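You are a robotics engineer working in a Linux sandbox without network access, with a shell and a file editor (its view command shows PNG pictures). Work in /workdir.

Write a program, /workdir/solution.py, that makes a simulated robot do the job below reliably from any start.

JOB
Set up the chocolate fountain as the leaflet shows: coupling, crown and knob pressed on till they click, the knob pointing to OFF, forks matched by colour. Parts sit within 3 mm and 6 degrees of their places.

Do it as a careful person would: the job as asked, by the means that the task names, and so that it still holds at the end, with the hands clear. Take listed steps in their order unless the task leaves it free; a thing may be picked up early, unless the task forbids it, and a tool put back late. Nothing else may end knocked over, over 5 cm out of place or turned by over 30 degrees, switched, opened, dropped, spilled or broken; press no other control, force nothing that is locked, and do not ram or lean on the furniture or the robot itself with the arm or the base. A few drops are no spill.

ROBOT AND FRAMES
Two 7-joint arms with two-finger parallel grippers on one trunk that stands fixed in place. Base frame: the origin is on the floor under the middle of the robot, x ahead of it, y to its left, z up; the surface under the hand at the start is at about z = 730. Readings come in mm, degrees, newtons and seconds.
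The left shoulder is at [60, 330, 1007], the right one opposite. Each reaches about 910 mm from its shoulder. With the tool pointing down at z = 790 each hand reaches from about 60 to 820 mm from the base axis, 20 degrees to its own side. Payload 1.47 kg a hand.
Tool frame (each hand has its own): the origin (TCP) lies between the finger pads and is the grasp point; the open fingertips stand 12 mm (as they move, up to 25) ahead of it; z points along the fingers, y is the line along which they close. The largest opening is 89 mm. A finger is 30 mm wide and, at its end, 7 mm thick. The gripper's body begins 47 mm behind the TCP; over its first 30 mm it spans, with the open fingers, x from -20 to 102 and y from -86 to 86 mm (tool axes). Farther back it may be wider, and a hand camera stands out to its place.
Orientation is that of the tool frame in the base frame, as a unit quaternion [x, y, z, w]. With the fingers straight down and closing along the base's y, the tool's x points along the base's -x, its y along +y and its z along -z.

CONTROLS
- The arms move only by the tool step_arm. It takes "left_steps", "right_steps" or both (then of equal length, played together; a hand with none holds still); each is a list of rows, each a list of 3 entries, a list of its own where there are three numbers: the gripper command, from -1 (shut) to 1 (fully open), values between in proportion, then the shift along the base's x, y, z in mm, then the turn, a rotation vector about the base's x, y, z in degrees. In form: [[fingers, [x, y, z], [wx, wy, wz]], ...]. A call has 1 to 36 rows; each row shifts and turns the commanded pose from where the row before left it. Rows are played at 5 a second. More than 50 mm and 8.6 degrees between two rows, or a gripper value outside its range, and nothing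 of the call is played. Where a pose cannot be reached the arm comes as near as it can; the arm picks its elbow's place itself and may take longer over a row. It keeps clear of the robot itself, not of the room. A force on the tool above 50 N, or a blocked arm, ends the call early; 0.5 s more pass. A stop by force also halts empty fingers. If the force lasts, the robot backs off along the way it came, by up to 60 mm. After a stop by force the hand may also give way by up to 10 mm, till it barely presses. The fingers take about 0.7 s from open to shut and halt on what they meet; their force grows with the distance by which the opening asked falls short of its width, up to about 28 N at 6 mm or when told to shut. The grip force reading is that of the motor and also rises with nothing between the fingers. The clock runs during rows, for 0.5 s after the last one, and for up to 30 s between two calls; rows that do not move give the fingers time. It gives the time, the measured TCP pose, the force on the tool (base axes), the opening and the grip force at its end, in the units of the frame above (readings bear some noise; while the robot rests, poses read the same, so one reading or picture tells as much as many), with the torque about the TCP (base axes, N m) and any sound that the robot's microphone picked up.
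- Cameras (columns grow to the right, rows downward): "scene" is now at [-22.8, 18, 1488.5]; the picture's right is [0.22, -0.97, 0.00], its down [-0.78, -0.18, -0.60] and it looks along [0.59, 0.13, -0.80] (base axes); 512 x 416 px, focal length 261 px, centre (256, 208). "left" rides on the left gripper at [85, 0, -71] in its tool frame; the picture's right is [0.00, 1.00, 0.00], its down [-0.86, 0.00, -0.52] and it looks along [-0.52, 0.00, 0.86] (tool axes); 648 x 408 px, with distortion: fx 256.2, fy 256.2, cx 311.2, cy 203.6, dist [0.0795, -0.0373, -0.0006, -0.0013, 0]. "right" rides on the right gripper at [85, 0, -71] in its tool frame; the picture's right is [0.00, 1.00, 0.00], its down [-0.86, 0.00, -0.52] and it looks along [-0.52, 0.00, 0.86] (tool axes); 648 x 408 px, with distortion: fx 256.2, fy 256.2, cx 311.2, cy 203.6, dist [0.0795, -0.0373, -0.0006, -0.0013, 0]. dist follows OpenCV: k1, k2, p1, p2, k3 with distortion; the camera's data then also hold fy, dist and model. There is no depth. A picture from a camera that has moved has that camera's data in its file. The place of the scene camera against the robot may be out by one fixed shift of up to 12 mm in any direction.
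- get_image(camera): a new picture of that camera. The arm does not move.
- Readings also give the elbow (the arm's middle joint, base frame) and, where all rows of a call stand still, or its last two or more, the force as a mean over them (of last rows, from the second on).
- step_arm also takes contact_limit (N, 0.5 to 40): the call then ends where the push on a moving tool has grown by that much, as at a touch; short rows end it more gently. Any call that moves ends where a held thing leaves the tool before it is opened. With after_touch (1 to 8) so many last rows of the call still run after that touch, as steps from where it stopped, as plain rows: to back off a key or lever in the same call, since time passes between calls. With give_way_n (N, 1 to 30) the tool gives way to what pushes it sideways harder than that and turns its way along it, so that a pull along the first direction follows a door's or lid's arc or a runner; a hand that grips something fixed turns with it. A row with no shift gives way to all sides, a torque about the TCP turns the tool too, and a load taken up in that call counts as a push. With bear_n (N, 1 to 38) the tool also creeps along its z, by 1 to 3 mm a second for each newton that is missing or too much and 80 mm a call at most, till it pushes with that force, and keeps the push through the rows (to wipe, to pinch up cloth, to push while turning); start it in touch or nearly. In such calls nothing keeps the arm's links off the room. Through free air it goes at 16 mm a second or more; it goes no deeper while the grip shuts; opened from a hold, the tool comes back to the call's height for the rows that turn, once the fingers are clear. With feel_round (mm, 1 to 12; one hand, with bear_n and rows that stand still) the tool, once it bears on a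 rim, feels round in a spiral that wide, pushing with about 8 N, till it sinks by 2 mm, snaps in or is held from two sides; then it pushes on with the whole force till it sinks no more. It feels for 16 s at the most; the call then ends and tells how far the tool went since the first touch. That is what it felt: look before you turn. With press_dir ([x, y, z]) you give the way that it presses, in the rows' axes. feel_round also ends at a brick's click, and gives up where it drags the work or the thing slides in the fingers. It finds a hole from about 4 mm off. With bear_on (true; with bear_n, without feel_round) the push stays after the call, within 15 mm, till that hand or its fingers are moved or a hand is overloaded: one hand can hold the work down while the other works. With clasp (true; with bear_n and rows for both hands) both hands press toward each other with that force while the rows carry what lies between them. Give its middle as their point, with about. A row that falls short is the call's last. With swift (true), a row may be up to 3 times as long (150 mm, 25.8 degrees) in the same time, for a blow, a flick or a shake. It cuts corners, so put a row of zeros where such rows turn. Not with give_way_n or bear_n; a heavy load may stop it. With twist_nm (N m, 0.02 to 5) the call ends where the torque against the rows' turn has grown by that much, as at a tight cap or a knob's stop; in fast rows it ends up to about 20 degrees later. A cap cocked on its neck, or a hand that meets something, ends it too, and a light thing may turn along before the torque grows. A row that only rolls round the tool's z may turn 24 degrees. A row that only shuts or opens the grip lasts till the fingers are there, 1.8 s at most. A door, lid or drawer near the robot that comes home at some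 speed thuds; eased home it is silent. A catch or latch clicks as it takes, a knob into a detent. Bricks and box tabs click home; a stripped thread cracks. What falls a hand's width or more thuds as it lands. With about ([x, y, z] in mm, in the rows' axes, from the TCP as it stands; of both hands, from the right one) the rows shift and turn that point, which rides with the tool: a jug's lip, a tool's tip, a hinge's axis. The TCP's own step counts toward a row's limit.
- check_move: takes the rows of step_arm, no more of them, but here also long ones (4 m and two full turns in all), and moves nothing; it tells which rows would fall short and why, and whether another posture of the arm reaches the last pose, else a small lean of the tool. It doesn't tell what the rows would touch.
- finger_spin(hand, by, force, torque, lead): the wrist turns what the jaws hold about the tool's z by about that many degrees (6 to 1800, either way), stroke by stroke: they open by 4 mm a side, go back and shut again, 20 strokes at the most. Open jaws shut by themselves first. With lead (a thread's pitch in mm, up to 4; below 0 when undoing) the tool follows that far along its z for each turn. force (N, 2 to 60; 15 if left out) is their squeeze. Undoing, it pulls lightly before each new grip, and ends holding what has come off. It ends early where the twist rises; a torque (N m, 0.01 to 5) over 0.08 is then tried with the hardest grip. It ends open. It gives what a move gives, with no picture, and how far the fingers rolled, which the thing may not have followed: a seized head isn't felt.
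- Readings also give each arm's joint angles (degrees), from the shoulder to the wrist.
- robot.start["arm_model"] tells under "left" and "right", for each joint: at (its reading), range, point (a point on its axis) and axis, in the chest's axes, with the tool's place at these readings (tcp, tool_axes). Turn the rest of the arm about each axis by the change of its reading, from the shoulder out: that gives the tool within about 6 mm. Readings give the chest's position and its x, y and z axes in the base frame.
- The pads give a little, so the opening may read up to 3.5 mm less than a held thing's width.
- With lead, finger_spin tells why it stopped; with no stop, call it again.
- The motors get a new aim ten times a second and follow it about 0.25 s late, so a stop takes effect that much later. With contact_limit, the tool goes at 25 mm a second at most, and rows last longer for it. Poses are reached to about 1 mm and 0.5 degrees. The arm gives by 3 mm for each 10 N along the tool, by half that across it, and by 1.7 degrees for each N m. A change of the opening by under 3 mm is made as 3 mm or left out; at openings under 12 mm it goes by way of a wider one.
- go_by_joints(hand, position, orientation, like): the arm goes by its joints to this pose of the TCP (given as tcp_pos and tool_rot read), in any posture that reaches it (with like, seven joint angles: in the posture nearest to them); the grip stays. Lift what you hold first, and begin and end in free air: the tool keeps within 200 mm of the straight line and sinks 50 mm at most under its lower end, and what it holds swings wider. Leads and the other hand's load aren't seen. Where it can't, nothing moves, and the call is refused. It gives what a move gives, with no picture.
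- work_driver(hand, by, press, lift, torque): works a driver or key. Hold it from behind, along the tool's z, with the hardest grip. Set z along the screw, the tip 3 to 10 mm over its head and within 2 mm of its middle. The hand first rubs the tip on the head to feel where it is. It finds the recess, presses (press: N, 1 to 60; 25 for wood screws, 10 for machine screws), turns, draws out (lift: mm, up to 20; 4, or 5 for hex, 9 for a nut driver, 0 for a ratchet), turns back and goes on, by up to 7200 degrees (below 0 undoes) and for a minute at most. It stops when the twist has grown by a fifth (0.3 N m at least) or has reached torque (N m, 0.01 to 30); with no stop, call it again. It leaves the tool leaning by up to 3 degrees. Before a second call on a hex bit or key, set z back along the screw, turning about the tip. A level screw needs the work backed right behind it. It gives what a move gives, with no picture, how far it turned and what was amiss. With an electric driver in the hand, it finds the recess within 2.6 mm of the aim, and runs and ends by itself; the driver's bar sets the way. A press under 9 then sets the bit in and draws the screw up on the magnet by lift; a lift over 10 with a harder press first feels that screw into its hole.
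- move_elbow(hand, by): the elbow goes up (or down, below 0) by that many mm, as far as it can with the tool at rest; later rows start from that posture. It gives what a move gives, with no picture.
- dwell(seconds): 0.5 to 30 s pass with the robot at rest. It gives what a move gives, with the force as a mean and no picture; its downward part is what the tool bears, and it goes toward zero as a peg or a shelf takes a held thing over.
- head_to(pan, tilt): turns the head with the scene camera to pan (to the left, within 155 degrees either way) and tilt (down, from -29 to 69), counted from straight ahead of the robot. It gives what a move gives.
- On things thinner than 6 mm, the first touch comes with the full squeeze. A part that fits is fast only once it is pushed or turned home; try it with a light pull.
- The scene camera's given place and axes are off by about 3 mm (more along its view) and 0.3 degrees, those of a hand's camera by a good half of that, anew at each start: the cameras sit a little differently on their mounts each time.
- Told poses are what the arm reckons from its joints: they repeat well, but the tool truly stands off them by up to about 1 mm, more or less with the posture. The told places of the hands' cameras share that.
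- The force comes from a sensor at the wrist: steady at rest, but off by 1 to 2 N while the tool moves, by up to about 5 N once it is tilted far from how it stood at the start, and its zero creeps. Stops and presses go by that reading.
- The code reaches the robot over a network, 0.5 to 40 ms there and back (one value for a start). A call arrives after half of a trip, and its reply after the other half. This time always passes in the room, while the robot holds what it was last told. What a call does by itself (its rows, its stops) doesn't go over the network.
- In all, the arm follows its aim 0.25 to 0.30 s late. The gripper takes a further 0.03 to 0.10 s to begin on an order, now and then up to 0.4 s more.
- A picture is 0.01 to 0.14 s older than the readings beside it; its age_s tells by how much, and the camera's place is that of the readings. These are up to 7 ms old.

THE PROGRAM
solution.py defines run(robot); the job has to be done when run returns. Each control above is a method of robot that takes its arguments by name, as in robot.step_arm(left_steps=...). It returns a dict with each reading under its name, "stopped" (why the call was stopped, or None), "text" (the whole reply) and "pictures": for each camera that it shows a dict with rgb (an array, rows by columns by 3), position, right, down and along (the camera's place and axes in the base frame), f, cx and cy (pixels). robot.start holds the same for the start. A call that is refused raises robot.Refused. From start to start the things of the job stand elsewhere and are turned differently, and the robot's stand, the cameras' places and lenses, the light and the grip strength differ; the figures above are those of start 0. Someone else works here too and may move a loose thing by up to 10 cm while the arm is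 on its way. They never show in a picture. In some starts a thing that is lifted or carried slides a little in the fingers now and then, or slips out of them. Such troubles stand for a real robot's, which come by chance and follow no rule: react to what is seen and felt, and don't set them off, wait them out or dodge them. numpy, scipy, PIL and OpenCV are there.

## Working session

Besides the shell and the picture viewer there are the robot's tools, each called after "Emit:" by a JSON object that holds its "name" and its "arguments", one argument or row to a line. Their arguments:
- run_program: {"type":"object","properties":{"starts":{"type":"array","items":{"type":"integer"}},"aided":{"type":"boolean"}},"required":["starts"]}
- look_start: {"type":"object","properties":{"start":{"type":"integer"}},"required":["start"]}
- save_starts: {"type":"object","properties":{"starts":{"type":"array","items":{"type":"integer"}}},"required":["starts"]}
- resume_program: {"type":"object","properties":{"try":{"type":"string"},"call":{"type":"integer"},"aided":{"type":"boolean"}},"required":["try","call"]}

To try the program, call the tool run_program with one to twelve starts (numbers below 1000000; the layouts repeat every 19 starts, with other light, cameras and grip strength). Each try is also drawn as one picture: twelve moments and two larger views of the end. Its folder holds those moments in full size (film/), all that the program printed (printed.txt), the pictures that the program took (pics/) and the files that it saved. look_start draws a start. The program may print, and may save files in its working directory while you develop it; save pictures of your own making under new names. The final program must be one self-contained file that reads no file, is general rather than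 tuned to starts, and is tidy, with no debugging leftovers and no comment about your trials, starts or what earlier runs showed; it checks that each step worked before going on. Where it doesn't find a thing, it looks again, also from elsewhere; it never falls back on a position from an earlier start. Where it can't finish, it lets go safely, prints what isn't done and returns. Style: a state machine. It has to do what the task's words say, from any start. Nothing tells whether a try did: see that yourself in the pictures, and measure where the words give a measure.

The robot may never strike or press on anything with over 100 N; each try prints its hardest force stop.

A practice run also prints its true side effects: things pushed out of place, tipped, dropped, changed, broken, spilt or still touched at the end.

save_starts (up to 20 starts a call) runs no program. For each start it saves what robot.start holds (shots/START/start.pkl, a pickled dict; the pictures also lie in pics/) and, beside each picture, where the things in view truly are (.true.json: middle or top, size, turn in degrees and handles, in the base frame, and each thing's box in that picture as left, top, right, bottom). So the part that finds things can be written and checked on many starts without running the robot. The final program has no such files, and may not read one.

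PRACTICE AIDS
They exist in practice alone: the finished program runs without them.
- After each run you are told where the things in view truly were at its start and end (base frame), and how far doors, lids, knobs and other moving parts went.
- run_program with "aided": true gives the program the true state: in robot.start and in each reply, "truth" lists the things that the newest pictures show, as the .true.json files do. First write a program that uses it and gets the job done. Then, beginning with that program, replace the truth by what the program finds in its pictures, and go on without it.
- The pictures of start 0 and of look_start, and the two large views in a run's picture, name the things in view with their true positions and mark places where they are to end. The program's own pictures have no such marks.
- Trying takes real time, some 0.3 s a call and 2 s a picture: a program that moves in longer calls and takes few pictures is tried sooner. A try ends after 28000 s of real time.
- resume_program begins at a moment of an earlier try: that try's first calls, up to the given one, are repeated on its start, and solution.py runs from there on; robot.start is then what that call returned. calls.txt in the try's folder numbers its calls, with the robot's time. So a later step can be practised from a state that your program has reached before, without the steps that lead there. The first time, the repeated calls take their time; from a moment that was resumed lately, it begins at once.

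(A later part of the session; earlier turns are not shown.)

```bash
cd /workdir; cat src/d_arm.py src/e_plan.py
```

```text
# ---------------------------------------------------------------- the arms

OPEN = 89.0
STILL = (np.zeros(3), np.zeros(3))
CAMERA_DOWN = 31.0               # the lean at which the hand camera looks straight down


class StepFailed(Exception):
    """A step didn't go as planned; the part has to be found anew."""


def tool_axes(azimuth, lean):
    """Fingers down with the camera toward the azimuth, then leaning that way."""
    return yaw(azimuth) @ pitch(-lean) @ np.diag([1.0, -1.0, -1.0])


def looking_at(place, azimuth, lean, distance, aside):
    """The tool's pose for a picture of a place from this distance, with the camera moved aside."""
    R = tool_axes(azimuth, lean)
    return Pose(place + R @ (pitch(-CAMERA_DOWN) @ [0, aside, -distance] - CAMERA), R)


def balls(*groups):
    """Rows of x, y, z and radius, mirrored across the tool's y."""
    half = np.vstack([np.c_[centres, np.full(len(centres), radius)] for centres, radius in groups])
    return np.unique(np.vstack([half, half * [1, -1, 1, 1]]) + 0.0, axis=0)


def finger_balls(opening):
    gap, tip = opening / 2, fingertip(opening)
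    return balls((corners([-11.5, -4, 4, 11.5], [gap + 3.6], tip - np.array([3.6, 11, 21, 33])), 3.6),
                 (corners([-4, 4], [gap + 7.5], tip - np.array([12, 24, 36])), 5.5),
                 (corners([-8, 8], [gap + 10], [tip - 48]), 9),
                 (corners([0], [0.8 * gap + 30], [tip - 62]), 12), (corners([0], [0.6 * gap + 48], [tip - 77]), 12))


BODY = balls((corners([-10, 10], [0, 19, 38], [-58]), 12), (corners([-9, 9], [0, 32], [-80]), 21),
             (corners([-8, 8], [25], [-110]), 28), (corners([0], [10], [-145, -185]), 45),
             (corners([0], [0], [-245]), 65), (corners([-42], [6], [-92, -113]), 17),
             (np.array([[92, 0, -82]]), 21), (np.array([[70, 0, -98], [52, 0, -110]]), 11))


def part_balls(part):
    """Balls along a part's axis that wrap it, or rings of small ones if it is wide."""
    shape = part.shape
    if shape.radius > 30:
        rims = shape.rims[0]
        return np.c_[rims, np.full(len(rims), 2.0)][::5]
    levels = np.linspace(0, shape.height, int(shape.height / 12) + 2)
    ring = np.array([yaw(a)[0] for a in range(0, 360, 45)]) * shape.radius
    return np.array([[*point[:2], level, 2.0] for level in levels for point in ring])


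def loaded_balls(part, held, opening):
    """The balls of the fingers and of the part that they hold, in the tool's frame."""
    carried = part_balls(part)
    return np.vstack([finger_balls(opening), np.c_[held(carried[:, :3]), carried[:, 3]]])


def placed_balls(poses, rows):
    centres = np.array([pose(rows[:, :3]) for pose in poses])
    return centres, np.broadcast_to(rows[:, 3], centres.shape[:2])


def clearance(centres, radii, things, floor=TABLE):
    """For each row of balls, the least gap to the floor and the things, up to 30 mm."""
    gaps = np.minimum(centres[..., 2] - radii - floor, 30)
    low, high = centres.min((0, 1)), centres.max((0, 1))
    for shape, pose in things:
        middle = pose(shape.middle)
        if np.linalg.norm(np.clip(middle, low, high) - middle) > shape.reach + radii.max() + 30:
            continue
        near = np.linalg.norm(centres - middle, axis=-1) < shape.reach + radii + 30
        if near.any():
            gaps[near] = np.minimum(gaps[near], shape.distance(pose.local(centres[near])) - radii[near])
    return gaps.min(-1)


def between(start, end, shares):
    rotation = Rotation.from_matrix(end.R @ start.R.T).as_rotvec()
    turns = Rotation.from_rotvec(np.outer(shares, rotation)).as_matrix()
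    return [Pose(start.p + share * (end.p - start.p), R @ start.R) for share, R in zip(shares, turns)]


def steps_along(waypoints):
    """Poses at most 25 mm and 6 degrees apart on the straight ways between waypoints."""
    poses = [waypoints[0]]
    for start, end in zip(waypoints, waypoints[1:]):
        count = int(max(np.linalg.norm(end.p - start.p) / 25, degrees_apart(start, end) / 6)) + 1
        poses += between(start, end, np.arange(1, count + 1) / count)
    return poses


def degrees_apart(a, b):
    return np.degrees(np.arccos(np.clip((np.trace(a.R.T @ b.R) - 1) / 2, -1, 1)))


def rows_between(start, end, shares):
    spin = Rotation.from_matrix(end.R @ start.R.T).as_rotvec(degrees=True)
    return [((end.p - start.p) * share, spin * share) for share in shares]


class Chain:
    """The joints of an arm, which follow the tool by the least change. Methods take a stack of postures."""

    def __init__(self, model, chest, tool):
        self.at, self.limits, self.tool = np.array(model["at"]), np.array(model["range"]), tool
        self.points, self.axes = chest(model["point"]), unit(model["axis"]) @ chest.R.T

    def forward(self, postures):
        """The joints' points and axes, and the tool's place and axes."""
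        spins = (postures - self.at)[..., None] * self.axes
        turns = Rotation.from_rotvec(spins.reshape(-1, 3), degrees=True).as_matrix().reshape(-1, 7, 3, 3)
        R, shift, points, axes = np.tile(np.eye(3), (len(postures), 1, 1)), 0.0, [], []
        for k in range(7):
            points.append(R @ self.points[k] + shift)
            axes.append(R @ self.axes[k])
            R = R @ turns[:, k]
            shift = points[k] - R @ self.points[k]
        return np.stack(points, 1), np.stack(axes, 1), R @ self.tool.p + shift, R @ self.tool.R

    def change(self, postures, pose):
        """The least change of the joints that takes the tool toward a pose."""
        points, axes, p, R = self.forward(postures)
        gain = np.concatenate([np.cross(axes, p[:, None] - points) / 1000, axes], -1)
        miss = np.hstack([(pose.p - p) / 1000, Rotation.from_matrix(pose.R @ R.transpose(0, 2, 1)).as_rotvec()])
        pull = np.linalg.solve(gain.transpose(0, 2, 1) @ gain + 2e-5 * np.eye(6), miss[..., None])
        return np.clip(np.degrees(gain @ pull)[..., 0], -40, 40)

    def postures_at(self, pose):
        """A spread of the postures that put the tool at a pose."""
        postures = np.random.default_rng(0).uniform(*(0.8 * self.limits.T), (400, 7))
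        for _ in range(40):
            change = self.change(postures, pose)
            postures = (postures + change + 170) % 360 - 170
        margins = np.abs(postures[..., None] - self.limits).min((1, 2))
        margins *= (np.abs(change).max(1) < 0.1) & (np.clip(postures, *self.limits.T) == postures).all(1)
        return postures[peaks(margins, postures, 18, 60)]

    def effort(self, postures, waypoints, things):
        """For each posture, a cost of following the waypoints from it; infinite where that can't be done."""
        track = [postures]
        for pose in steps_along(waypoints):
            track.append(track[-1] + self.change(track[-1], pose))
        track = np.array(track)
        speed = np.abs(np.diff(track, axis=0)).max((0, 2))
        margin = np.minimum(track - self.limits[:, 0], self.limits[:, 1] - track).min((0, 2))
        joints = self.forward(track.reshape(-1, 7))[0]
        elbow, wrist = joints[:, 3], joints[:, 5]
        forearm = elbow[:, None] + np.linspace(0, 1, 5)[:, None] * (wrist - elbow)[:, None]
        room = clearance(forearm, np.full(forearm.shape[:2], 60.0), things).reshape(len(track), -1).min(0)
        height = (elbow[:, 2] - self.points[0, 2]).reshape(len(track), -1).min(0)
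        inward = np.hypot(elbow[:, 0], elbow[:, 1]).reshape(len(track), -1).min(0)
        cost = (4 * ramp(margin, 30, 4) ** 2 + 4 * ramp(speed, 12, 35) + 4 * ramp(room, 30, 5)
                + 2 * ramp(height, 120, -60) + 4 * ramp(inward, 240, 140))
        return np.where((margin > 4) & (speed < 35) & (room > 5), cost, np.inf)


class Arm:
    """One arm with its hand and camera."""

    LONGEST, WRIST_BACK, WRIST_ASIDE = 649.0, 247.0, 76.0
    SWING_HEIGHT = 980.0

    def __init__(self, robot, side):
        self.robot, self.side, self.reply = robot, side, robot.start
        chest = Pose(robot.start["chest position"], np.array(robot.start["chest axes"]).T)
        self.chain = Chain(robot.start["arm_model"][side], chest, self.pose)
        self.shoulder = self.chain.points[0]
        self.home = looking_at(np.array([380, 1.35 * self.shoulder[1], TABLE]), 0, CAMERA_DOWN, 430, 0)
        self.home_postures = self.chain.postures_at(self.home)
        self.calibration, self.asked, self.clicked = Calibration(), OPEN, False
        self.shunned = []        # poses that it has failed to reach

    def reading(self, name):
        return np.array(self.reply[f"{self.side}_{name}"], float)

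    @property
    def pose(self):
        return Pose(self.reading("tcp_pos"), Rotation.from_quat(self.reading("tool_rot")).as_matrix())

    @property
    def posture(self):
        return self.reading("joint angles")

    @property
    def opening(self):
        return float(self.reading("opening"))

    def wrists(self, poses):
        """For each pose of the tool, where the wrist is and how far the last joint is from its middle."""
        toward = np.array([pose.local(self.shoulder) for pose in poses])
        aside = self.WRIST_ASIDE * unit(toward * [1, 1, 0]) - self.WRIST_BACK * UP
        return np.array([pose(w) for pose, w in zip(poses, aside)]), np.degrees(np.arctan2(toward[:, 1], -toward[:, 0]))

    def strain(self, poses):
        """For each pose, a cost that grows toward the limits of the arm and is infinite past them."""
        wrists, roll = self.wrists(poses)
        spare = self.LONGEST - np.linalg.norm(wrists - self.shoulder, axis=1)
        bend = np.array([angle_between(w - self.shoulder, pose.axis) for pose, w in zip(poses, wrists)])
        cost = 3 * ramp(spare, 70, 10) ** 2 + (roll / 100) ** 4 + 3 * ramp(spare, 360, 430) + 3 * ramp(bend, 110, 135)
        for shunned in self.shunned:
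            cost += [4 * (np.linalg.norm(pose.p - shunned.p) < 100 and degrees_apart(pose, shunned) < 25) for pose in poses]
        return np.where((spare > 10) & (spare < 430) & (np.abs(roll) < 150) & (bend < 135), cost, np.inf)

    def body_balls(self, poses):
        """The balls of the hand's body and of the forearm."""
        centres, radii = placed_balls(poses, BODY)
        wrists = self.wrists(poses)[0]
        forearm = wrists[:, None] + unit(self.shoulder - wrists)[:, None] * np.array([0, 80, 160])[:, None]
        return np.hstack([centres, forearm]), np.hstack([radii, np.full(forearm.shape[:2], 60.0)])

    def room(self, poses, things, extra):
        """For each pose, the least gap between the things and the arm with some more balls on the tool."""
        return np.minimum(clearance(*self.body_balls(poses), things), clearance(*placed_balls(poses, extra), things))

    def steps(self, rows):
        fingers = self.asked / (OPEN / 2) - 1
        return {f"{self.side}_steps": [[fingers, [*map(float, shift)], [*map(float, spin)]] for shift, spin in rows]}

    def play(self, rows, **options):
        """Plays shifts and turns of the tool; tells whether all of them were played."""
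        for first in range(0, len(rows), 36):
            self.reply = self.robot.step_arm(**self.steps(rows[first:first + 36]), **options)
            self.clicked |= bool(re.search(r"^heard.*(snap|click)", self.reply["text"], re.MULTILINE))
            if self.reply["stopped"]:
                return False
        return True

    def grip(self, opening):
        self.asked = opening
        self.play([STILL] * 2)

    def try_move(self, goal, pace=48.0):
        """Goes straight to a pose, easing in and out; tells whether it came to rest there."""
        start = self.pose
        count = int(1.45 * max(np.linalg.norm(goal.p - start.p) / pace, degrees_apart(start, goal) / 8.2)) + 1
        shares = 1 - 0.4 * np.cos(2 * np.pi * (np.arange(count) + 0.5) / count)
        if not self.play([*rows_between(start, goal, shares / shares.sum()), STILL]):
            raise StepFailed(self.reply["stopped"])
        return np.linalg.norm(self.pose.p - goal.p) < 6 and degrees_apart(self.pose, goal) < 3

    def move(self, goal, pace=48.0):
        if not self.try_move(goal, pace):
            raise StepFailed(f"the {self.side} arm fell short of its pose")

    def rise(self, height, pace=48.0):
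        if self.pose.p[2] < height - 2:
            self.try_move(self.pose.shifted(UP * (height - self.pose.p[2])), pace)

    def feel(self, goal, force, pace):
        """Goes slowly toward a pose till the push grows by the force; tells whether it got there."""
        start, self.clicked = self.pose, False
        count = int(max(np.linalg.norm(goal.p - start.p) / pace, degrees_apart(start, goal) / 2)) + 1
        played = self.play(rows_between(start, goal, [1 / count] * count), contact_limit=force)
        given = self.pose.p - goal.p
        if played and np.linalg.norm(given) > 2:
            self.play([(given / 2, np.zeros(3))] * 2)
        return played and np.linalg.norm(given) <= 2

    def swing_home(self, then, things):
        """Goes home by the joints, through free air, into a posture that suits the waypoints after it."""
        costs = self.chain.effort(self.home_postures, [self.home, *then], things)
        costs += np.abs(self.home_postures - self.posture).max(1) / 100
        for k in np.argsort(costs)[:min(np.isfinite(costs).sum(), 8)]:
            try:
                self.reply = self.robot.go_by_joints(
                    hand=self.side, position=self.home.p.tolist(), like=self.home_postures[k].tolist(),
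                    orientation=Rotation.from_matrix(self.home.R).as_quat().tolist())
                return
            except self.robot.Refused:
                continue

    def level_path(self, start, end):
        """The middle pose and the poses of a path on which the last joint turns the way that it can."""
        options = []
        for about in (0, 180):
            middle = between(start, end, [0.5])[0]
            middle = middle.turned(yaw(about), middle.p)
            path = between(start, middle, np.linspace(0, 1, 12)) + between(middle, end, np.linspace(0, 1, 12))
            options.append((np.abs(self.wrists(path)[1]).max() + about / 18, [middle] if about else [], path))
        return min(options, key=lambda option: option[0])[1:]

    def route(self, start, goal, things, extra):
        """Waypoints from one pose to another that pass over the things as low as is safe."""
        near = np.linalg.norm((start.p - goal.p)[:2]) < 80
        gap = np.clip(self.room([start, goal], things, extra).min() - 2, 5, 20) if near else 20
        for height in min(start.p[2], goal.p[2]) + np.arange(0, 450, 15):
            first, last = (pose.shifted(UP * max(height - pose.p[2], 0)) for pose in (start, goal))
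            vias, path = self.level_path(first, last)
            if self.room(path, things, extra).min() >= gap:
                break
        return [start, first, *vias, last, goal]

    def follow(self, waypoints, pace=48.0):
        """Goes along waypoints as far as it can; tells whether it reached the last."""
        return all(self.try_move(end, pace) for start, end in zip(waypoints, waypoints[1:])
                   if np.linalg.norm(end.p - start.p) > 0.01 or degrees_apart(start, end) > 0.01)

    def confirm(self, waypoints):
        """Asks the robot whether the arm, as it stands, can go along these waypoints."""
        rows = [rows_between(start, end, [1])[0] for start, end in zip([self.pose, *waypoints], waypoints)]
        if "fall short" in self.robot.check_move(**self.steps(rows))["text"]:
            self.shunned += [waypoints[0], waypoints[-1]]
            raise StepFailed(f"the {self.side} arm can't take it all the way")

    def go_home(self, things, extra, then):
        """Goes home and there takes a posture that suits the waypoints after it."""
        if not self.follow(self.route(self.pose, self.home, things, extra)):
            self.rise(self.home.p[2])
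        if self.pose.p[2] > self.SWING_HEIGHT:
            self.swing_home(then, things)

    def travel(self, goal, things, extra, then, careful):
        """Goes to a pose in a posture that also suits the waypoints after it, by way of home if need be."""
        route = self.route(self.pose, goal, things, extra)
        cost = self.chain.effort(self.posture[None], [*route, *then], things)[0]
        if cost > (20 if careful else 2):
            anew = [*self.route(self.home, goal, things, extra), *then]
            if self.chain.effort(self.home_postures, anew, things).min() + 2 < cost:
                self.go_home(things, extra, anew)
                route = self.route(self.pose, goal, things, extra)
                cost = self.chain.effort(self.posture[None], [*route, *then], things)[0]
        if not np.isfinite(cost) or not self.follow(route, 32 if careful else 48):
            self.shunned += [goal, *then[-1:]]
            raise StepFailed(f"the {self.side} arm can't get there")

    def shot(self):
        return self.robot.get_image(camera=self.side)["pictures"][self.side], self.pose, self.opening

    def look(self):
        return Picture(*self.shot(), self.calibration)


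# ---------------------------------------------------------------- planning grasps

PLAY = 12.0                      # how much wider than a part the fingers open round it
AZIMUTHS = np.arange(0, 360, 15)


@dataclass
class Grasp:
    tool: Pose                   # in the part's frame
    width: float
    cost: float
    short: float = 0.0           # how far above its place the part has to be let go


@dataclass
class Plan:
    arm: Arm
    grasp: Grasp
    goal: Pose
    cost: float


def pad_cover(tool, width, low, high, doubt):
    """How many mm of the part's axis, between two levels, lie well within the pads if it is off by the doubt."""
    axis = corners([-doubt, doubt], [0], np.arange(low + 0.5, high)).reshape(2, -1, 3)
    x, _, z = np.moveaxis(tool.local(axis), -1, 0)
    over = np.abs(np.dstack([x, z - fingertip(width) + 18.5])) - [11, 14.5]
    inside = 4 - np.linalg.norm(np.maximum(over, 0), axis=-1) - np.minimum(over.max(-1), 0)
    return np.clip(inside / 4, 0, 1).sum(1).min()


def pad_corners(R, width):
    """The centres of the fingertips' rounded corners, from the TCP."""
    return corners([-11, 11], [0], [fingertip(width) - 4]) @ R.T


def upright_tools(low, high, width):
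    """Tool poses from above, with the pads as well centred on the band as they can be."""
    for lean in (-20, -10, 0, 10, 20, 30, 37, 45, 52):
        R = tool_axes(0, lean)
        ends, offsets = pad_corners(R, width), np.arange(-24, 24, 1.5)
        for bottom in np.arange(low - 6, high - 5, max((high - low) / 6, 1.5)):
            tools = [Pose([x, 0, bottom + 4 - ends[:, 2].min()], R) for x in offsets]
            covers = np.array([pad_cover(tool, width, low, high, 2.5) for tool in tools])
            best = np.argmax(covers - 1e-3 * np.abs(offsets + ends[:, 0].mean()))
            yield tools[best], lean, covers[best], 0.0


def sideways_tools(low, high, width):
    """Tool poses from the side, with the fingertips past the axis but short of the far side."""
    for lean in (-60, -50, 50, 55, 60, 70, 80, 95, 110, 125, 135):
        R = tool_axes(0, lean)
        ends, side = pad_corners(R, width), np.sign(lean)
        for bottom in np.arange(low - 6, high - 5, max((high - low) / 4, 2.4)):
            for past in np.arange(min(width / 2 - 2.2, 15), 2, -max(width / 8, 2.5))[:3]:
                tool = Pose([side * (past - 4 - (side * ends[:, 0]).max()), 0, bottom + 4 - ends[:, 2].min()], R)
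                yield tool, lean, pad_cover(tool, width, low, high, 1), max(0.0, 2 - bottom)


@cache
def grasps_for(part, lying):
    """The ways to hold a part between the pads, the firmest first; the closing line is across its axis."""
    grasps, itself = [], [(part.shape, Pose())]
    for low, high, width in part.bands:
        for tool, lean, cover, short in (sideways_tools if lying else upright_tools)(low, high, width):
            gaps = [clearance(*placed_balls([tool], rows), itself, -np.inf)[0]
                    for rows in (finger_balls(width + 2), finger_balls(width + PLAY), BODY)]
            if cover >= 2 and gaps[0] > 0.3 and gaps[1] > 0.8 and gaps[2] > 4:
                awkward = min(((lean - 28) / 25) ** 2, 7) + short / 4
                grasps.append(Grasp(tool, width, 12 / cover + awkward, short))
    return sorted(grasps, key=lambda grasp: grasp.cost)


def way_out(tool):
    """The direction nearest to straight up in which open fingers leave a part."""
    return unit(UP - tool.R[:, 1] * tool.R[2, 1])


def stay_costs(arm, tools, openings, rise, things):
    """For each pose, what it costs to come down to it from this far up and to work the fingers there."""
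    costs = arm.strain(tools)
    costs = np.maximum(costs, arm.strain([tool.shifted(UP * rise) for tool in tools]))
    fingers = np.vstack([finger_balls(opening) for opening in openings])
    for height in (0, 15, 40, 75):
        left = np.flatnonzero(np.isfinite(costs))
        if len(left):
            poses = [tools[k].shifted(way_out(tools[k]) * height) for k in left]
            near, far = clearance(*placed_balls(poses, fingers), things), clearance(*arm.body_balls(poses), things)
            cost = 1.5 * ramp(near, 6, 1) ** 2 + 2 * ramp(far, 25, 4) ** 2
            costs[left] += np.where((near > 1) & (far > 4), cost, np.inf)
    return costs


def best_plan(arms, part, pose, goals, things, rise, most_short, limit=30.0):
    """The cheapest way to take a part from a pose to one of the goals, or None."""
    lying, standing = pose.tilt > 60, goals[0].tilt < 45
    top = heading(pose.R[2]) + 180 if pose.tilt > 3 else 0
    spins = [Pose(R=yaw(top + a)) for a in AZIMUTHS]
    best = Plan(None, None, None, limit)
    for grasp in grasps_for(part, lying):
        if grasp.cost >= best.cost:
            break
        short = grasp.short * standing
        if short > most_short or standing and grasp.tool.axis[2] > -0.1:
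            continue
        openings = (grasp.width, grasp.width + PLAY)
        holds = [hold for hold in (spin @ grasp.tool for spin in spins) if not lying or abs((pose @ hold).R[2, 1]) < 0.55]
        holds = [hold for hold in holds if (pose @ hold).axis[2] < -0.3]
        for arm in arms if holds else []:
            picks = stay_costs(arm, [pose @ hold for hold in holds], openings, 90, things)
            picks += [(pose @ hold).R[2, 1] ** 2 * (12 if lying else 2) for hold in holds]
            usable = [k for k in np.argsort(picks) if grasp.cost + picks[k] < best.cost]
            pairs = [(k, goal) for k in usable[:24 // len(goals) + 2] for goal in goals]
            if pairs:
                tools = [goal.shifted(UP * short) @ holds[k] for k, goal in pairs]
                costs = grasp.cost + stay_costs(arm, tools, openings, rise, things)
                costs += [picks[k] + degrees_apart(pose @ holds[k], tool) / 200 + 12 * tool.R[2, 1] ** 2
                          for (k, _), tool in zip(pairs, tools)]
                if costs.min() < best.cost:
                    k, goal = pairs[costs.argmin()]
                    best = Plan(arm, Grasp(holds[k], grasp.width, grasp.cost, short), goal, costs.min())
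    return best if best.arm else None


def relay_plan(arms, part, goals, table):
    """The cheapest way to put a part down so that it can then be taken to one of the goals, or None."""
    things, shape, plans = table.obstacles(part), part.shape, []
    stands = [[np.eye(3)]] if shape.height < 6 * shape.radius else []
    lies = [[yaw(a) @ pitch(shape.lying_tilts[0]) for a in range(0, 360, 45)]] if part.pose.tilt > 60 else []
    for spot in table.free_spots(part):
        for turns in stands + lies:
            for rest in (shape.resting(spot, R, spot[2]) for R in turns):
                second = best_plan(arms, part, rest, goals, things, part.travel + 40, part.most_short, 13)
                first = second and best_plan(arms, part, part.pose, [rest @ Pose(R=yaw(a)) for a in AZIMUTHS], things, 60, 6)
                if first:
                    plans.append((first.cost + second.cost, first))
            if plans:
                return min(plans, key=lambda plan: plan[0])[1]
    return None


def press_plan(arms, at_hand, part, things):
    """The arm and the pose in which the fingertips just touch a part's top."""
    level, opening = part.press
    options = []
    for lean in (0, 15, 30, 45):
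        for azimuth in AZIMUTHS:
            R = tool_axes(azimuth, lean)
            ends = pad_corners(R, opening)
            lowest = ends[ends[:, 2].argmin()] if lean else ends.mean(0)
            options.append((lean, Pose(part.pose(UP * level) + UP * 4 - lowest, R)))
    plans = [(cost + lean / 10 + 3 * (arm is not at_hand), arm, tool) for arm in arms
             for cost, (lean, tool) in zip(stay_costs(arm, [tool for _, tool in options], [opening], 60, things), options)]
    cost, arm, tool = min(plans, key=lambda plan: plan[0])
    if not np.isfinite(cost):
        raise StepFailed("its top can't be reached")
    return arm, tool
```

```bash
cd /workdir; cat src/b_vision.py
```

```text
# ---------------------------------------------------------------- pictures

CAMERA = np.array([85.0, 0.0, -71.0])


def fingertip(opening):
    """How far the fingertips stand ahead of the TCP; the fingers swing on 55 mm links."""
    return np.sqrt(55 ** 2 - (opening / 2 - 9) ** 2) - 30


def corners(x, y, z):
    return np.array(np.meshgrid(x, y, z), float).reshape(3, -1).T


@dataclass
class Calibration:
    """A hand camera's offset from its mount (camera axes) and how warm it shows wood."""
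    shift: np.ndarray = field(default_factory=lambda: np.zeros(3))
    warmth: float = 0.6


class Picture:
    """A hand camera's picture, freed of lens distortion."""

    BINS = 8

    def __init__(self, data, tool, opening, calibration):
        self.tool, self.opening, self.calibration = tool, opening, calibration
        self.focal = np.array([data["f"], data.get("fy", data["f"])])
        self.centre = np.array([data["cx"], data["cy"]])
        axes = np.array([data["right"], data["down"], data["along"]], float).T
        self.camera = Pose(tool(CAMERA) + axes @ calibration.shift, axes)
        self.eye = self.camera.p
        lens = np.array([[self.focal[0], 0, self.centre[0]], [0, self.focal[1], self.centre[1]], [0, 0, 1]])
        self.size = np.array(data["rgb"].shape[1::-1])
        u, v = cv2.initUndistortRectifyMap(lens, np.array(data.get("dist", [0] * 5), float), None, lens,
                                           tuple(self.size), cv2.CV_32FC1)
        self.valid = (u > 2) & (v > 2) & (u < self.size[0] - 3) & (v < self.size[1] - 16)
        sharp = cv2.remap(data["rgb"], u, v, cv2.INTER_CUBIC, borderMode=cv2.BORDER_REPLICATE)
        self.rgb = cv2.GaussianBlur(sharp.astype(np.float32), (0, 0), 0.6)

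    def project(self, points):
        q = self.camera.local(points)
        return q[..., :2] / np.maximum(q[..., 2:], 1) * self.focal + self.centre

    def ray(self, pixels):
        flat = (np.asarray(pixels, float) - self.centre) / self.focal
        return unit(np.concatenate([flat, np.ones_like(flat[..., :1])], -1) @ self.camera.R.T)

    def on_level(self, pixels, height):
        ray = self.ray(pixels)
        return self.eye + ray * (height - self.eye[2]) / np.minimum(ray[..., 2:], -1e-3)

    def at(self, layer, pixels):
        u, v = (np.clip(pixels[..., k] + 0.5, 0, self.size[k] - 1).astype(int) for k in (0, 1))
        return layer[v, u]

    @cached_property
    def fingers(self):
        """The pixels that the camera's own fingers cover."""
        mask = np.zeros(self.valid.shape, np.uint8)
        gap, tip = self.opening / 2, fingertip(self.opening)
        solids = [corners([-15, 16], [gap, gap + 7.5], [tip - 42, tip - 1]),
                  corners([-10, 9], [gap + 2, gap + 13], [tip - 45, tip - 7]),
                  np.vstack([corners([-16, 18], [gap + 4, gap + 14], [tip - 55, tip - 41]),
                             corners([-16, 16], [0.7 * gap + 5, 0.6 * gap + 48], [tip - 75, tip - 74])])]
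        for solid in solids:
            for side in (1, -1):
                hull = cv2.convexHull(self.project(self.tool(solid * [1, side, 1])).astype(np.int32))
                cv2.fillConvexPoly(mask, hull, 1)
        return cv2.dilate(mask, np.ones((3, 3))) > 0

    def shows(self, points, others=()):
        """For each point, whether it is in the picture and behind neither a finger nor another thing."""
        pixels = self.project(points)
        between = np.abs(self.tool.local(points)[..., 1]) < self.opening / 2 - 0.5
        seen = self.at(self.valid, pixels) & (between | ~self.at(self.fingers, pixels))
        for shape, pose in others:
            seen[seen] = ~shape.hides(pose.local(points[seen]), pose.local(self.eye))
        return seen

    @cached_property
    def chroma(self):
        """Warmth (red against blue) and greenness (green against the other two) of each pixel."""
        r, g, b = np.log(cv2.GaussianBlur(self.rgb, (0, 0), 0.7) + 4).transpose(2, 0, 1)
        return r - b, g - (r + b) / 2

    @cached_property
    def colours(self):
        """For each colour, how well each pixel matches it, from 0 to 1."""
        warm, green = self.chroma
        warm = warm - (self.calibration.warmth - 0.55)
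        wood = ramp(warm, 0.22, 0.40) * ramp(green, -0.25, -0.12) * ramp(green, 0.36, 0.24)
        light = self.rgb.mean(2) + 4
        light = light / np.percentile(light[wood > 0.5], 70) if (wood > 0.5).sum() > 500 else light / 110
        plain = (1 - wood) * ramp(np.abs(green), 0.3, 0.15) * ramp(warm, -0.5, -0.3)
        red = ramp(green, -0.2, -0.35) * ramp(warm, 0.2, 0.4)
        return dict(wood=wood, light=light, steel=plain, white=plain * ramp(light, 0.5, 0.9),
                    black=np.maximum(plain * ramp(light, 0.8, 0.45), ramp(light, 0.3, 0.15)),
                    red=red, blue=ramp(warm, -0.55, -0.8), any=1 - wood,
                    yellow=ramp(green, 0.25, 0.4) * ramp(warm, 0.6, 0.9),
                    green=ramp(green, 0.25, 0.4) * ramp(warm, 0.4, 0.1))

    @cached_property
    def edge_layers(self):
        """For each of BINS directions, how clear an edge across it lies within a pixel or so."""
        level = cv2.GaussianBlur(self.rgb.mean(2), (0, 0), 1.5) + 20
        du, dv = (cv2.Sobel(self.rgb, -1, *order, scale=1 / 8) / level[..., None] for order in ((1, 0), (0, 1)))
        a, b = (du * du - dv * dv).mean(2), 2 * (du * dv).mean(2)
        energy = np.hypot(a, b) + 1e-9
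        layers = []
        for angle in np.arange(self.BINS) * 2 * np.pi / self.BINS:
            aligned = np.maximum((a * np.cos(angle) + b * np.sin(angle)) / energy, 0) ** 2
            layer = (aligned * clarity(np.sqrt(energy))).astype(np.float32)
            layers.append(cv2.dilate(layer, cv2.getStructuringElement(cv2.MORPH_CROSS, (3, 3))))
        return np.dstack(layers)

    def nearest_edges(self, pixels, normals, span):
        """Offset along each normal to the likeliest edge within span pixels, and its clarity."""
        steps = np.arange(-span - 1, span + 1.1, 0.5)
        along = normals[:, ::-1] * [1, -1]
        grid = (pixels[:, None, None] + steps[:, None] * normals[:, None, None]
                + np.array([-1, 0, 1])[:, None, None] * along[:, None, None]).astype(np.float32)
        flat = grid.reshape(-1, len(steps), 2)
        strip = cv2.remap(self.rgb, flat[..., 0], flat[..., 1], cv2.INTER_LINEAR, borderMode=cv2.BORDER_REPLICATE)
        strip = strip.reshape(len(pixels), 3, len(steps), 3).mean(1)
        slope = np.sqrt(((strip[:, 2:] - strip[:, :-2]) ** 2).mean(2))
        before, here, after = slope[:, :-2], slope[:, 1:-1], slope[:, 2:]
        clear = clarity(here / (strip[:, 2:-2].mean(2) + 20)) * ((here > before) & (here >= after))
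        offsets = steps[2:-2] + 0.25 * (before - after) / np.minimum(before - 2 * here + after, -1e-6)
        best = (clear * np.sqrt(here) * np.exp(-(steps[2:-2] / span) ** 2)).argmax(1)
        rows = np.arange(len(pixels))
        return np.clip(offsets[rows, best], -span, span), clear[rows, best]

    def outline(self, shape, pose, others=()):
        """The visible edge points of a posed shape, their pixels, picture normals and weights."""
        eye = pose.local(self.eye)
        points, tangents, weights = shape.edges(eye)
        seen = self.shows(pose(points), others)
        seen[seen] = ~shape.hides(points[seen], eye)
        points, tangents = pose(points[seen]), tangents[seen] @ pose.R.T
        pixels = self.project(points)
        normals = unit(self.project(points + 0.1 * tangents) - pixels)[:, ::-1] * [1, -1]
        return points, pixels, normals, weights[seen]


def ramp(x, zero, one):
    return np.clip((x - zero) / (one - zero), 0, 1)


def clarity(contrast):
    return contrast ** 2 / (contrast ** 2 + 0.045 ** 2)


def calibrate(pictures):
    """Finds where a camera truly sits from the outline of its open fingers, and its colour cast."""
    gap = pictures[0].opening / 2 + 0.5
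    rims = [([11, gap, 11.1], [-11, gap, 11.1], 10), ([-14.9, gap, 7], [-14.9, gap, -20], 14),
            ([16, gap + 3.5, 10], [16, gap + 6.5, 10], 4), ([16, gap + 6.9, 10], [16, gap + 6.9, -2], 8)]
    points, tangents, _ = joined([line(np.multiply(a, [1, side, 1]), np.multiply(b, [1, side, 1]), count)
                                  for a, b, count in rims for side in (1, -1)])
    first = pictures[0]
    pixels = first.project(first.tool(points))
    normals = unit(first.project(first.tool(points + tangents)) - pixels)[:, ::-1] * [1, -1]
    inside = first.project(first.tool(np.outer(np.sign(points[:, 1]), [0, gap + 2, 0]) + [3, 0, 0]))
    normals *= np.sign(((pixels - inside) * normals).sum(1))[:, None]
    light = np.max([picture.rgb @ np.float32([1, 0, -0.7]) for picture in pictures], axis=0)
    slopes = [cv2.Sobel(light, -1, *order, scale=1 / 8) for order in ((1, 0), (0, 1))]
    shift = np.zeros(3)
    for spread, blur in (([6, 6, 11], 1.5), ([1, 1, 2], 0.5), ([0.2, 0.2, 0.4], 0.5)):
        shifts = shift + corners(*(np.linspace(-s, s, 17) for s in spread))
        seen = first.project(first.tool(points) - (shifts @ first.camera.R.T)[:, None]).astype(np.float32)
        rise = sum(cv2.remap(cv2.GaussianBlur(slope, (0, 0), blur), seen[..., 0], seen[..., 1], cv2.INTER_CUBIC)
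                   * normals[:, k] for k, slope in enumerate(slopes))
        shift = shifts[np.sqrt(np.maximum(rise, 0)).mean(1).argmax()]
    warm, green = np.concatenate([np.array(picture.chroma)[:, picture.valid] for picture in pictures], axis=1)
    return Calibration(shift, np.percentile(warm[(warm > 0.35) & (green > 0) & (green < 0.2)], 30))


# ---------------------------------------------------------------- fitting shapes to pictures

FREE = (20, 20, 20, 25, 25, 0.01)
STANDING = (20, 20, 0.5, 0.1, 0.1, 10)
GRIPPED, SLID = (3, 0.3, 0.4, 0.5, 1.5, 0.01), (3, 0.3, 3, 0.5, 5, 0.01)
COARSE, FINE = (6, 5, 4, 3, 2, 1.5, 1.5), (3, 2, 1.5, 1.5)


def fit(shape, pose, pictures, slack, spans=COARSE, others=(), axes=None, expected=None, level=None):
    """Moves a shape till its edges lie on those in the pictures.

    slack tells how far it is likely to lie from the expected pose: three shifts and three
    turns, along the given axes (its own if left out). With a level, it rests on that level.
    """
    expected = expected or pose
    axes = np.kron(np.eye(2), expected.R if axes is None else axes)
    stiffness = axes @ np.diag(np.r_[slack[:3], np.radians(slack[3:])] ** -2.0) @ axes.T
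    for span in spans:
        pivot = pose(shape.middle)
        rows, gaps, trust = [], [], []
        for picture in pictures:
            points, pixels, normals, weights = picture.outline(shape, pose, others)
            if len(points) < 8:
                continue
            offsets, clear = picture.nearest_edges(pixels, normals, span)
            gain = np.stack([((picture.project(points + 0.1 * step) - pixels) * normals).sum(1) * 10
                             for step in np.eye(3)], axis=1)
            rows.append(np.hstack([gain, np.cross(points - pivot, gain)]))
            gaps.append(offsets)
            trust.append(weights * clear * min(1.0, 60 / weights.sum()))
        if not rows:
            break
        if level is not None:
            foot = pose(shape.lowest(pose.R))
            rows.append([np.r_[UP, np.cross(foot - pivot, UP)] / 4])
            gaps.append([(level - foot[2]) / 4])
            trust.append([30.0])
        rows, gaps, trust = np.vstack(rows), np.concatenate(gaps), np.concatenate(trust)
        back = np.r_[expected(shape.middle) - pivot, Rotation.from_matrix(expected.R @ pose.R.T).as_rotvec()]
        step = np.zeros(6)
        for scale in (span, span / 2, span / 3):
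            weighted = rows.T * trust / (1 + ((gaps - rows @ step) / scale) ** 2)
            step = np.linalg.solve(weighted @ rows + stiffness, weighted @ gaps + stiffness @ back)
        pose = pose.turned(Rotation.from_rotvec(step[3:]).as_matrix(), pivot).shifted(step[:3])
    return pose


def edge_support(shape, pose, pictures, others=()):
    """The share of a shape's visible edges that the pictures show, from 0 to 1."""
    found, total = 0.0, 6.0
    for picture in pictures:
        _, pixels, normals, weights = picture.outline(shape, pose, others)
        if len(pixels):
            offsets, clear = picture.nearest_edges(pixels, normals, 1.5)
            found += weights @ (clear * np.exp(-(offsets / 1.2) ** 2))
            total += weights.sum()
    return found / total


def colour_support(shape, pose, colour, pictures, others=()):
    """The share of a shape's visible surface that has its colour; steel mirrors the table at its sides."""
    found, total = 0.0, 1.0
    points, normals = shape.skin
    for picture in pictures:
        eye = pose.local(picture.eye)
        facing = (normals * unit(eye - points)).sum(1)
        if colour == "steel":
            facing *= normals @ pose.R[2] > 0.5
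        seen = (facing > 0.2) & picture.shows(pose(points), others) & ~shape.hides(points, eye)
        found += facing[seen] @ picture.at(picture.colours[colour], picture.project(pose(points[seen])))
        total += facing[seen].sum()
    return found / total


def surround_support(shape, pose, pictures, others=()):
    """The share of wood in a band round a shape's outline, from 0 to 1."""
    found, total = 0.0, 1.0
    for picture in pictures:
        pixels = picture.project(pose(shape.rims[0]))
        directions = unit(np.c_[np.cos(np.arange(24) * np.pi / 12), np.sin(np.arange(24) * np.pi / 12)])
        band = pixels[(pixels @ directions.T).argmax(0)] + 4 * directions
        seen = picture.at(picture.valid & ~picture.fingers, band)
        found += picture.at(picture.colours["wood"], band)[seen].sum()
        total += seen.sum()
    return found / total


def fruit_share(pose, pictures):
    """How much of what a cup holds is red."""
    points = pose(corners(np.linspace(-13, 13, 6), np.linspace(-13, 13, 6), [35]))
    red = [picture.at(picture.colours["red"], picture.project(points))[picture.shows(points)] for picture in pictures]
    return np.concatenate(red).sum() / max(sum(map(len, red)), 1)


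def along_mark(shape, pose, pictures):
    """The knob's pose, turned about its axis till its x runs along the red mark; None if no mark shows."""
    top = corners(*[np.arange(-13, 13.1, 0.5)] * 2, [shape.height])
    top = top[np.hypot(top[:, 0], top[:, 1]) < 12.5]
    red = np.zeros(len(top))
    for picture in pictures:
        pixels = picture.project(pose(top)).astype(np.float32)[None]
        r, g, _ = cv2.remap(picture.rgb, pixels[..., 0], pixels[..., 1], cv2.INTER_LINEAR)[0].T
        share = (r - g) / (r + 10)
        red += (share - np.median(share)) / len(pictures)
    if red.max() < 0.2:
        return None
    weights = np.maximum(red - 0.4 * red.max(), 0)
    middle = weights @ top[:, :2] / weights.sum()
    spread = top[:, :2] - middle
    along = np.linalg.eigh(spread.T * weights @ spread)[1][:, 1]
    return pose @ Pose(R=yaw(heading(along * np.sign(along @ middle))))


def in_fingers(shape, pose, picture):
    """The pose of a held shape; it is taken to have slid down only if that fits clearly better."""
    axes = yaw(heading(picture.tool.R[:, 1]) - 90)
    fits = [(1.17, fit(shape, pose, [picture], GRIPPED, axes=axes))]
    fits += [(1 - by / 150, fit(shape, pose.shifted(-UP * by), [picture], SLID, axes=axes)) for by in (0, 4, 9)]
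    return max(fits, key=lambda found: found[0] * edge_support(shape, found[1], [picture]))[1]


def likeness(part, pose, pictures, others=()):
    """How much the pictures look like the part at this pose, from 0 to 1."""
    rating = edge_support(part.shape, pose, pictures, others)
    rating *= np.sqrt(colour_support(part.shape, pose, part.colour, pictures, others))
    if part.shape is CUP and (fruit_share(pose, pictures) > 0.3) != (part.name == "raspberries"):
        rating *= 0.3
    return rating


# ---------------------------------------------------------------- searching

GRID = 3.0


def sweep(shape, R, places, picture):
    """For each place, the share of the shape's edges that the picture shows if it stands there."""
    ratings = np.zeros(len(places))
    cells = np.round(places[:, :2] / max(80, shape.reach)) @ [1000, 1]
    for cell in np.unique(cells):
        members = np.flatnonzero(cells == cell)
        pose = Pose(places[members].mean(0), R)
        points, _, normals, weights = picture.outline(shape, pose)
        every = max(len(points) // 80, 1)
        points, normals, weights = points[::every], normals[::every], weights[::every]
        bins = np.round(np.arctan2(normals[:, 1], normals[:, 0]) / np.pi * picture.BINS).astype(int) % picture.BINS
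        pixels = picture.project(points + (places[members] - pose.p)[:, None])
        u, v = (np.clip(pixels[..., k] + 0.5, 0, picture.size[k] - 1).astype(int) for k in (0, 1))
        ratings[members] = picture.edge_layers[v, u, bins] @ weights / (weights.sum() + 8)
    return ratings


def peaks(ratings, places, apart, count):
    """Indices of the best rated places that lie some way from each other."""
    ratings, best = ratings.copy(), []
    while len(best) < count and len(ratings) and ratings.max() > 0:
        best.append(ratings.argmax())
        ratings[np.linalg.norm(places - places[best[-1]], axis=1) < apart] = 0
    return best


def places_in_view(picture, step, height, area):
    low, high = area
    places = corners(np.arange(low[0], high[0], step), np.arange(low[1], high[1], step), [height])
    return places[picture.at(picture.valid & ~picture.fingers, picture.project(places))]


def find_base(pictures):
    """The base's pose, from pairs of coloured rings that lie as far apart as two of its tubes."""
    guesses = []
    for picture in pictures:
        rings = []
        for colour in ("red", "yellow", "green", "blue"):
            mask = (picture.colours[colour] > 0.5) & picture.valid & ~picture.fingers
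            _, _, stats, centres = cv2.connectedComponentsWithStats(mask.astype(np.uint8))
            large = [k for k in np.argsort(-stats[:, 4])[1:5] if stats[k, 4] > 25]
            rings += [picture.on_level(centres[k], TABLE + 68)[:2] for k in large]
        for k, a in enumerate(rings):
            for b in rings[:k]:
                for c, d in ((np.array(c), np.array(d)) for c in TUBES for d in TUBES):
                    if np.linalg.norm(c - d) > 100 and abs(np.linalg.norm(a - b) - np.linalg.norm(c - d)) < 8:
                        R = yaw(heading(a - b) - heading(c - d))
                        pose = Pose(np.r_[(a + b) / 2 - R[:2, :2] @ (c + d) / 2, TABLE], R)
                        guesses.append((sweep(BASE, R, pose.p[None], picture)[0], pose))
    poses = [fit(BASE, pose, pictures, STANDING) for _, pose in sorted(guesses, key=lambda g: -g[0])[:5]]
    return max(((edge_support(BASE, pose, pictures), pose) for pose in poses), key=lambda g: g[0], default=(0, None))


def find_board(shape, pictures, area):
    """A board's pose: its outline, with wood inside that is darker than the wood outside."""
    half = shape.members[0][0].half
    border = np.vstack([corners([-1, 1], np.linspace(-0.8, 0.8, 6), [0]), corners(np.linspace(-0.8, 0.8, 6), [-1, 1], [0])])
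    outward = np.trunc(border)
    guesses = []
    for picture in pictures:
        places = places_in_view(picture, 4, TABLE, area)
        if len(places):
            inner, outer = (picture.project(places[:, None] + border * half + outward * by + UP * BOARD_HEIGHT)
                            for by in (-7, 14))
            light, wood = picture.colours["light"], picture.colours["wood"]
            darker = (picture.at(light, outer) > 1.15 * picture.at(light, inner)) * picture.at(wood, inner)
            places = places[darker.mean(1) > 0.45]
        if len(places):
            ratings = sweep(shape, np.eye(3), places, picture)
            guesses += [Pose(places[k]) for k in peaks(ratings, places, 30, 2)]
    poses = [fit(shape, pose, pictures, STANDING) for pose in guesses]
    return sorted(((edge_support(shape, pose, pictures), pose) for pose in poses), key=lambda g: -g[0])


def plan_view(pictures, layer, places):
    """The mean of a colour layer over the pictures that show each place, and whether any does."""
    total, views = 0.0, 0.0
    for picture in pictures:
        pixels = picture.project(places)
        seen = picture.at(picture.valid & ~picture.fingers, pixels)
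        total, views = total + seen * picture.at(picture.colours[layer], pixels), views + seen
    return total / np.maximum(views, 1), views > 0


def box_sum(layer, radius):
    return cv2.boxFilter(layer.astype(np.float32), -1, (2 * int(radius / GRID) + 1,) * 2, normalize=False)


def islands(part, R, pictures, ground, vacant):
    """Those vacant places of a grid above which a patch as wide as the part has its colour."""
    shape = part.shape
    rise = shape.height - 3 if abs(R[2, 2]) > 0.7 else R[2] @ (shape.middle - shape.lowest(R))
    colour, seen = plan_view(pictures, part.colour, ground + rise * UP)
    return ground[vacant & (box_sum(colour, 0.7 * shape.radius) > 0.25 * box_sum(seen, 0.7 * shape.radius))]


def guesses_for(part, tilts, pictures, ground, vacant, count):
    """The likeliest rough poses of a part that rests with one of these tilts on a grid of places."""
    shape, guesses = part.shape, []
    for tilt in tilts:
        feet = islands(part, pitch(tilt), pictures, ground, vacant)
        for R in (yaw(a) @ pitch(tilt) for a in (range(0, 360, 15) if tilt % 180 else [0])):
            places = feet - UP * (R[2] @ shape.lowest(R)) - (R @ shape.middle) * [1, 1, 0]
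            probes = shape.skin[0][shape.skin[1] @ R[2] > (0.5 if part.colour == "steel" else -0.5)] @ R.T
            share = plan_view(pictures, part.colour, places[:, None] + probes[::max(len(probes) // 12, 1)])[0].mean(1)
            likely = np.flatnonzero(share > 0.25)
            places, total, views = places[likely], np.zeros(len(likely)), np.full(len(likely), 0.3)
            for picture in pictures:
                seen = picture.shows(places + R @ shape.middle)
                if seen.any():
                    total[seen] += sweep(shape, R, places[seen], picture)
                    views += seen
            ratings = total / views * np.sqrt(share[likely])
            guesses += [(ratings[k], Pose(places[k], R)) for k in peaks(ratings, places, 20, count)]
    middles = np.array([np.r_[pose(shape.middle), 15 * pose.axis] for _, pose in guesses])
    return [guesses[k][1] for k in peaks(np.array([rating for rating, _ in guesses]), middles, 20, count)]


def settle(part, guess, pictures, others, levels, thorough):
    """The best rated pose near a guess: flat on one of the levels, or else leaning or lying there."""
    shape, middle = part.shape, guess(part.shape.middle)
    flat = abs(guess.axis[2]) > 0.7
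    R = turn_onto(guess.axis, UP * np.sign(guess.axis[2])) @ guess.R if flat else guess.R
    leans = [np.eye(3), guess.R @ R.T] if flat else [np.eye(3)]
    if thorough and flat:
        leans += [turn(yaw(a)[0], np.degrees(np.arctan(0.6 * BOARD_HEIGHT / shape.radius)) * 1.3) for a in range(0, 360, 60)]
    elif thorough:
        across = np.cross(UP, guess.axis)
        leans += [turn(across, 25), turn(across, -25), yaw(15), yaw(-15)]
    results = []
    for level in levels:
        if flat:
            pose = fit(shape, shape.resting(middle, R, level), pictures, STANDING, others=others)
            results.append((1.06 * likeness(part, pose, pictures, others), pose))
        for lean in leans if level == min(levels) or not flat else []:
            pose = fit(shape, shape.resting(middle, lean @ R, level), pictures, FREE, others=others, level=level)
            results.append((likeness(part, pose, pictures, others), pose))
    return max(results, key=lambda result: result[0])
```

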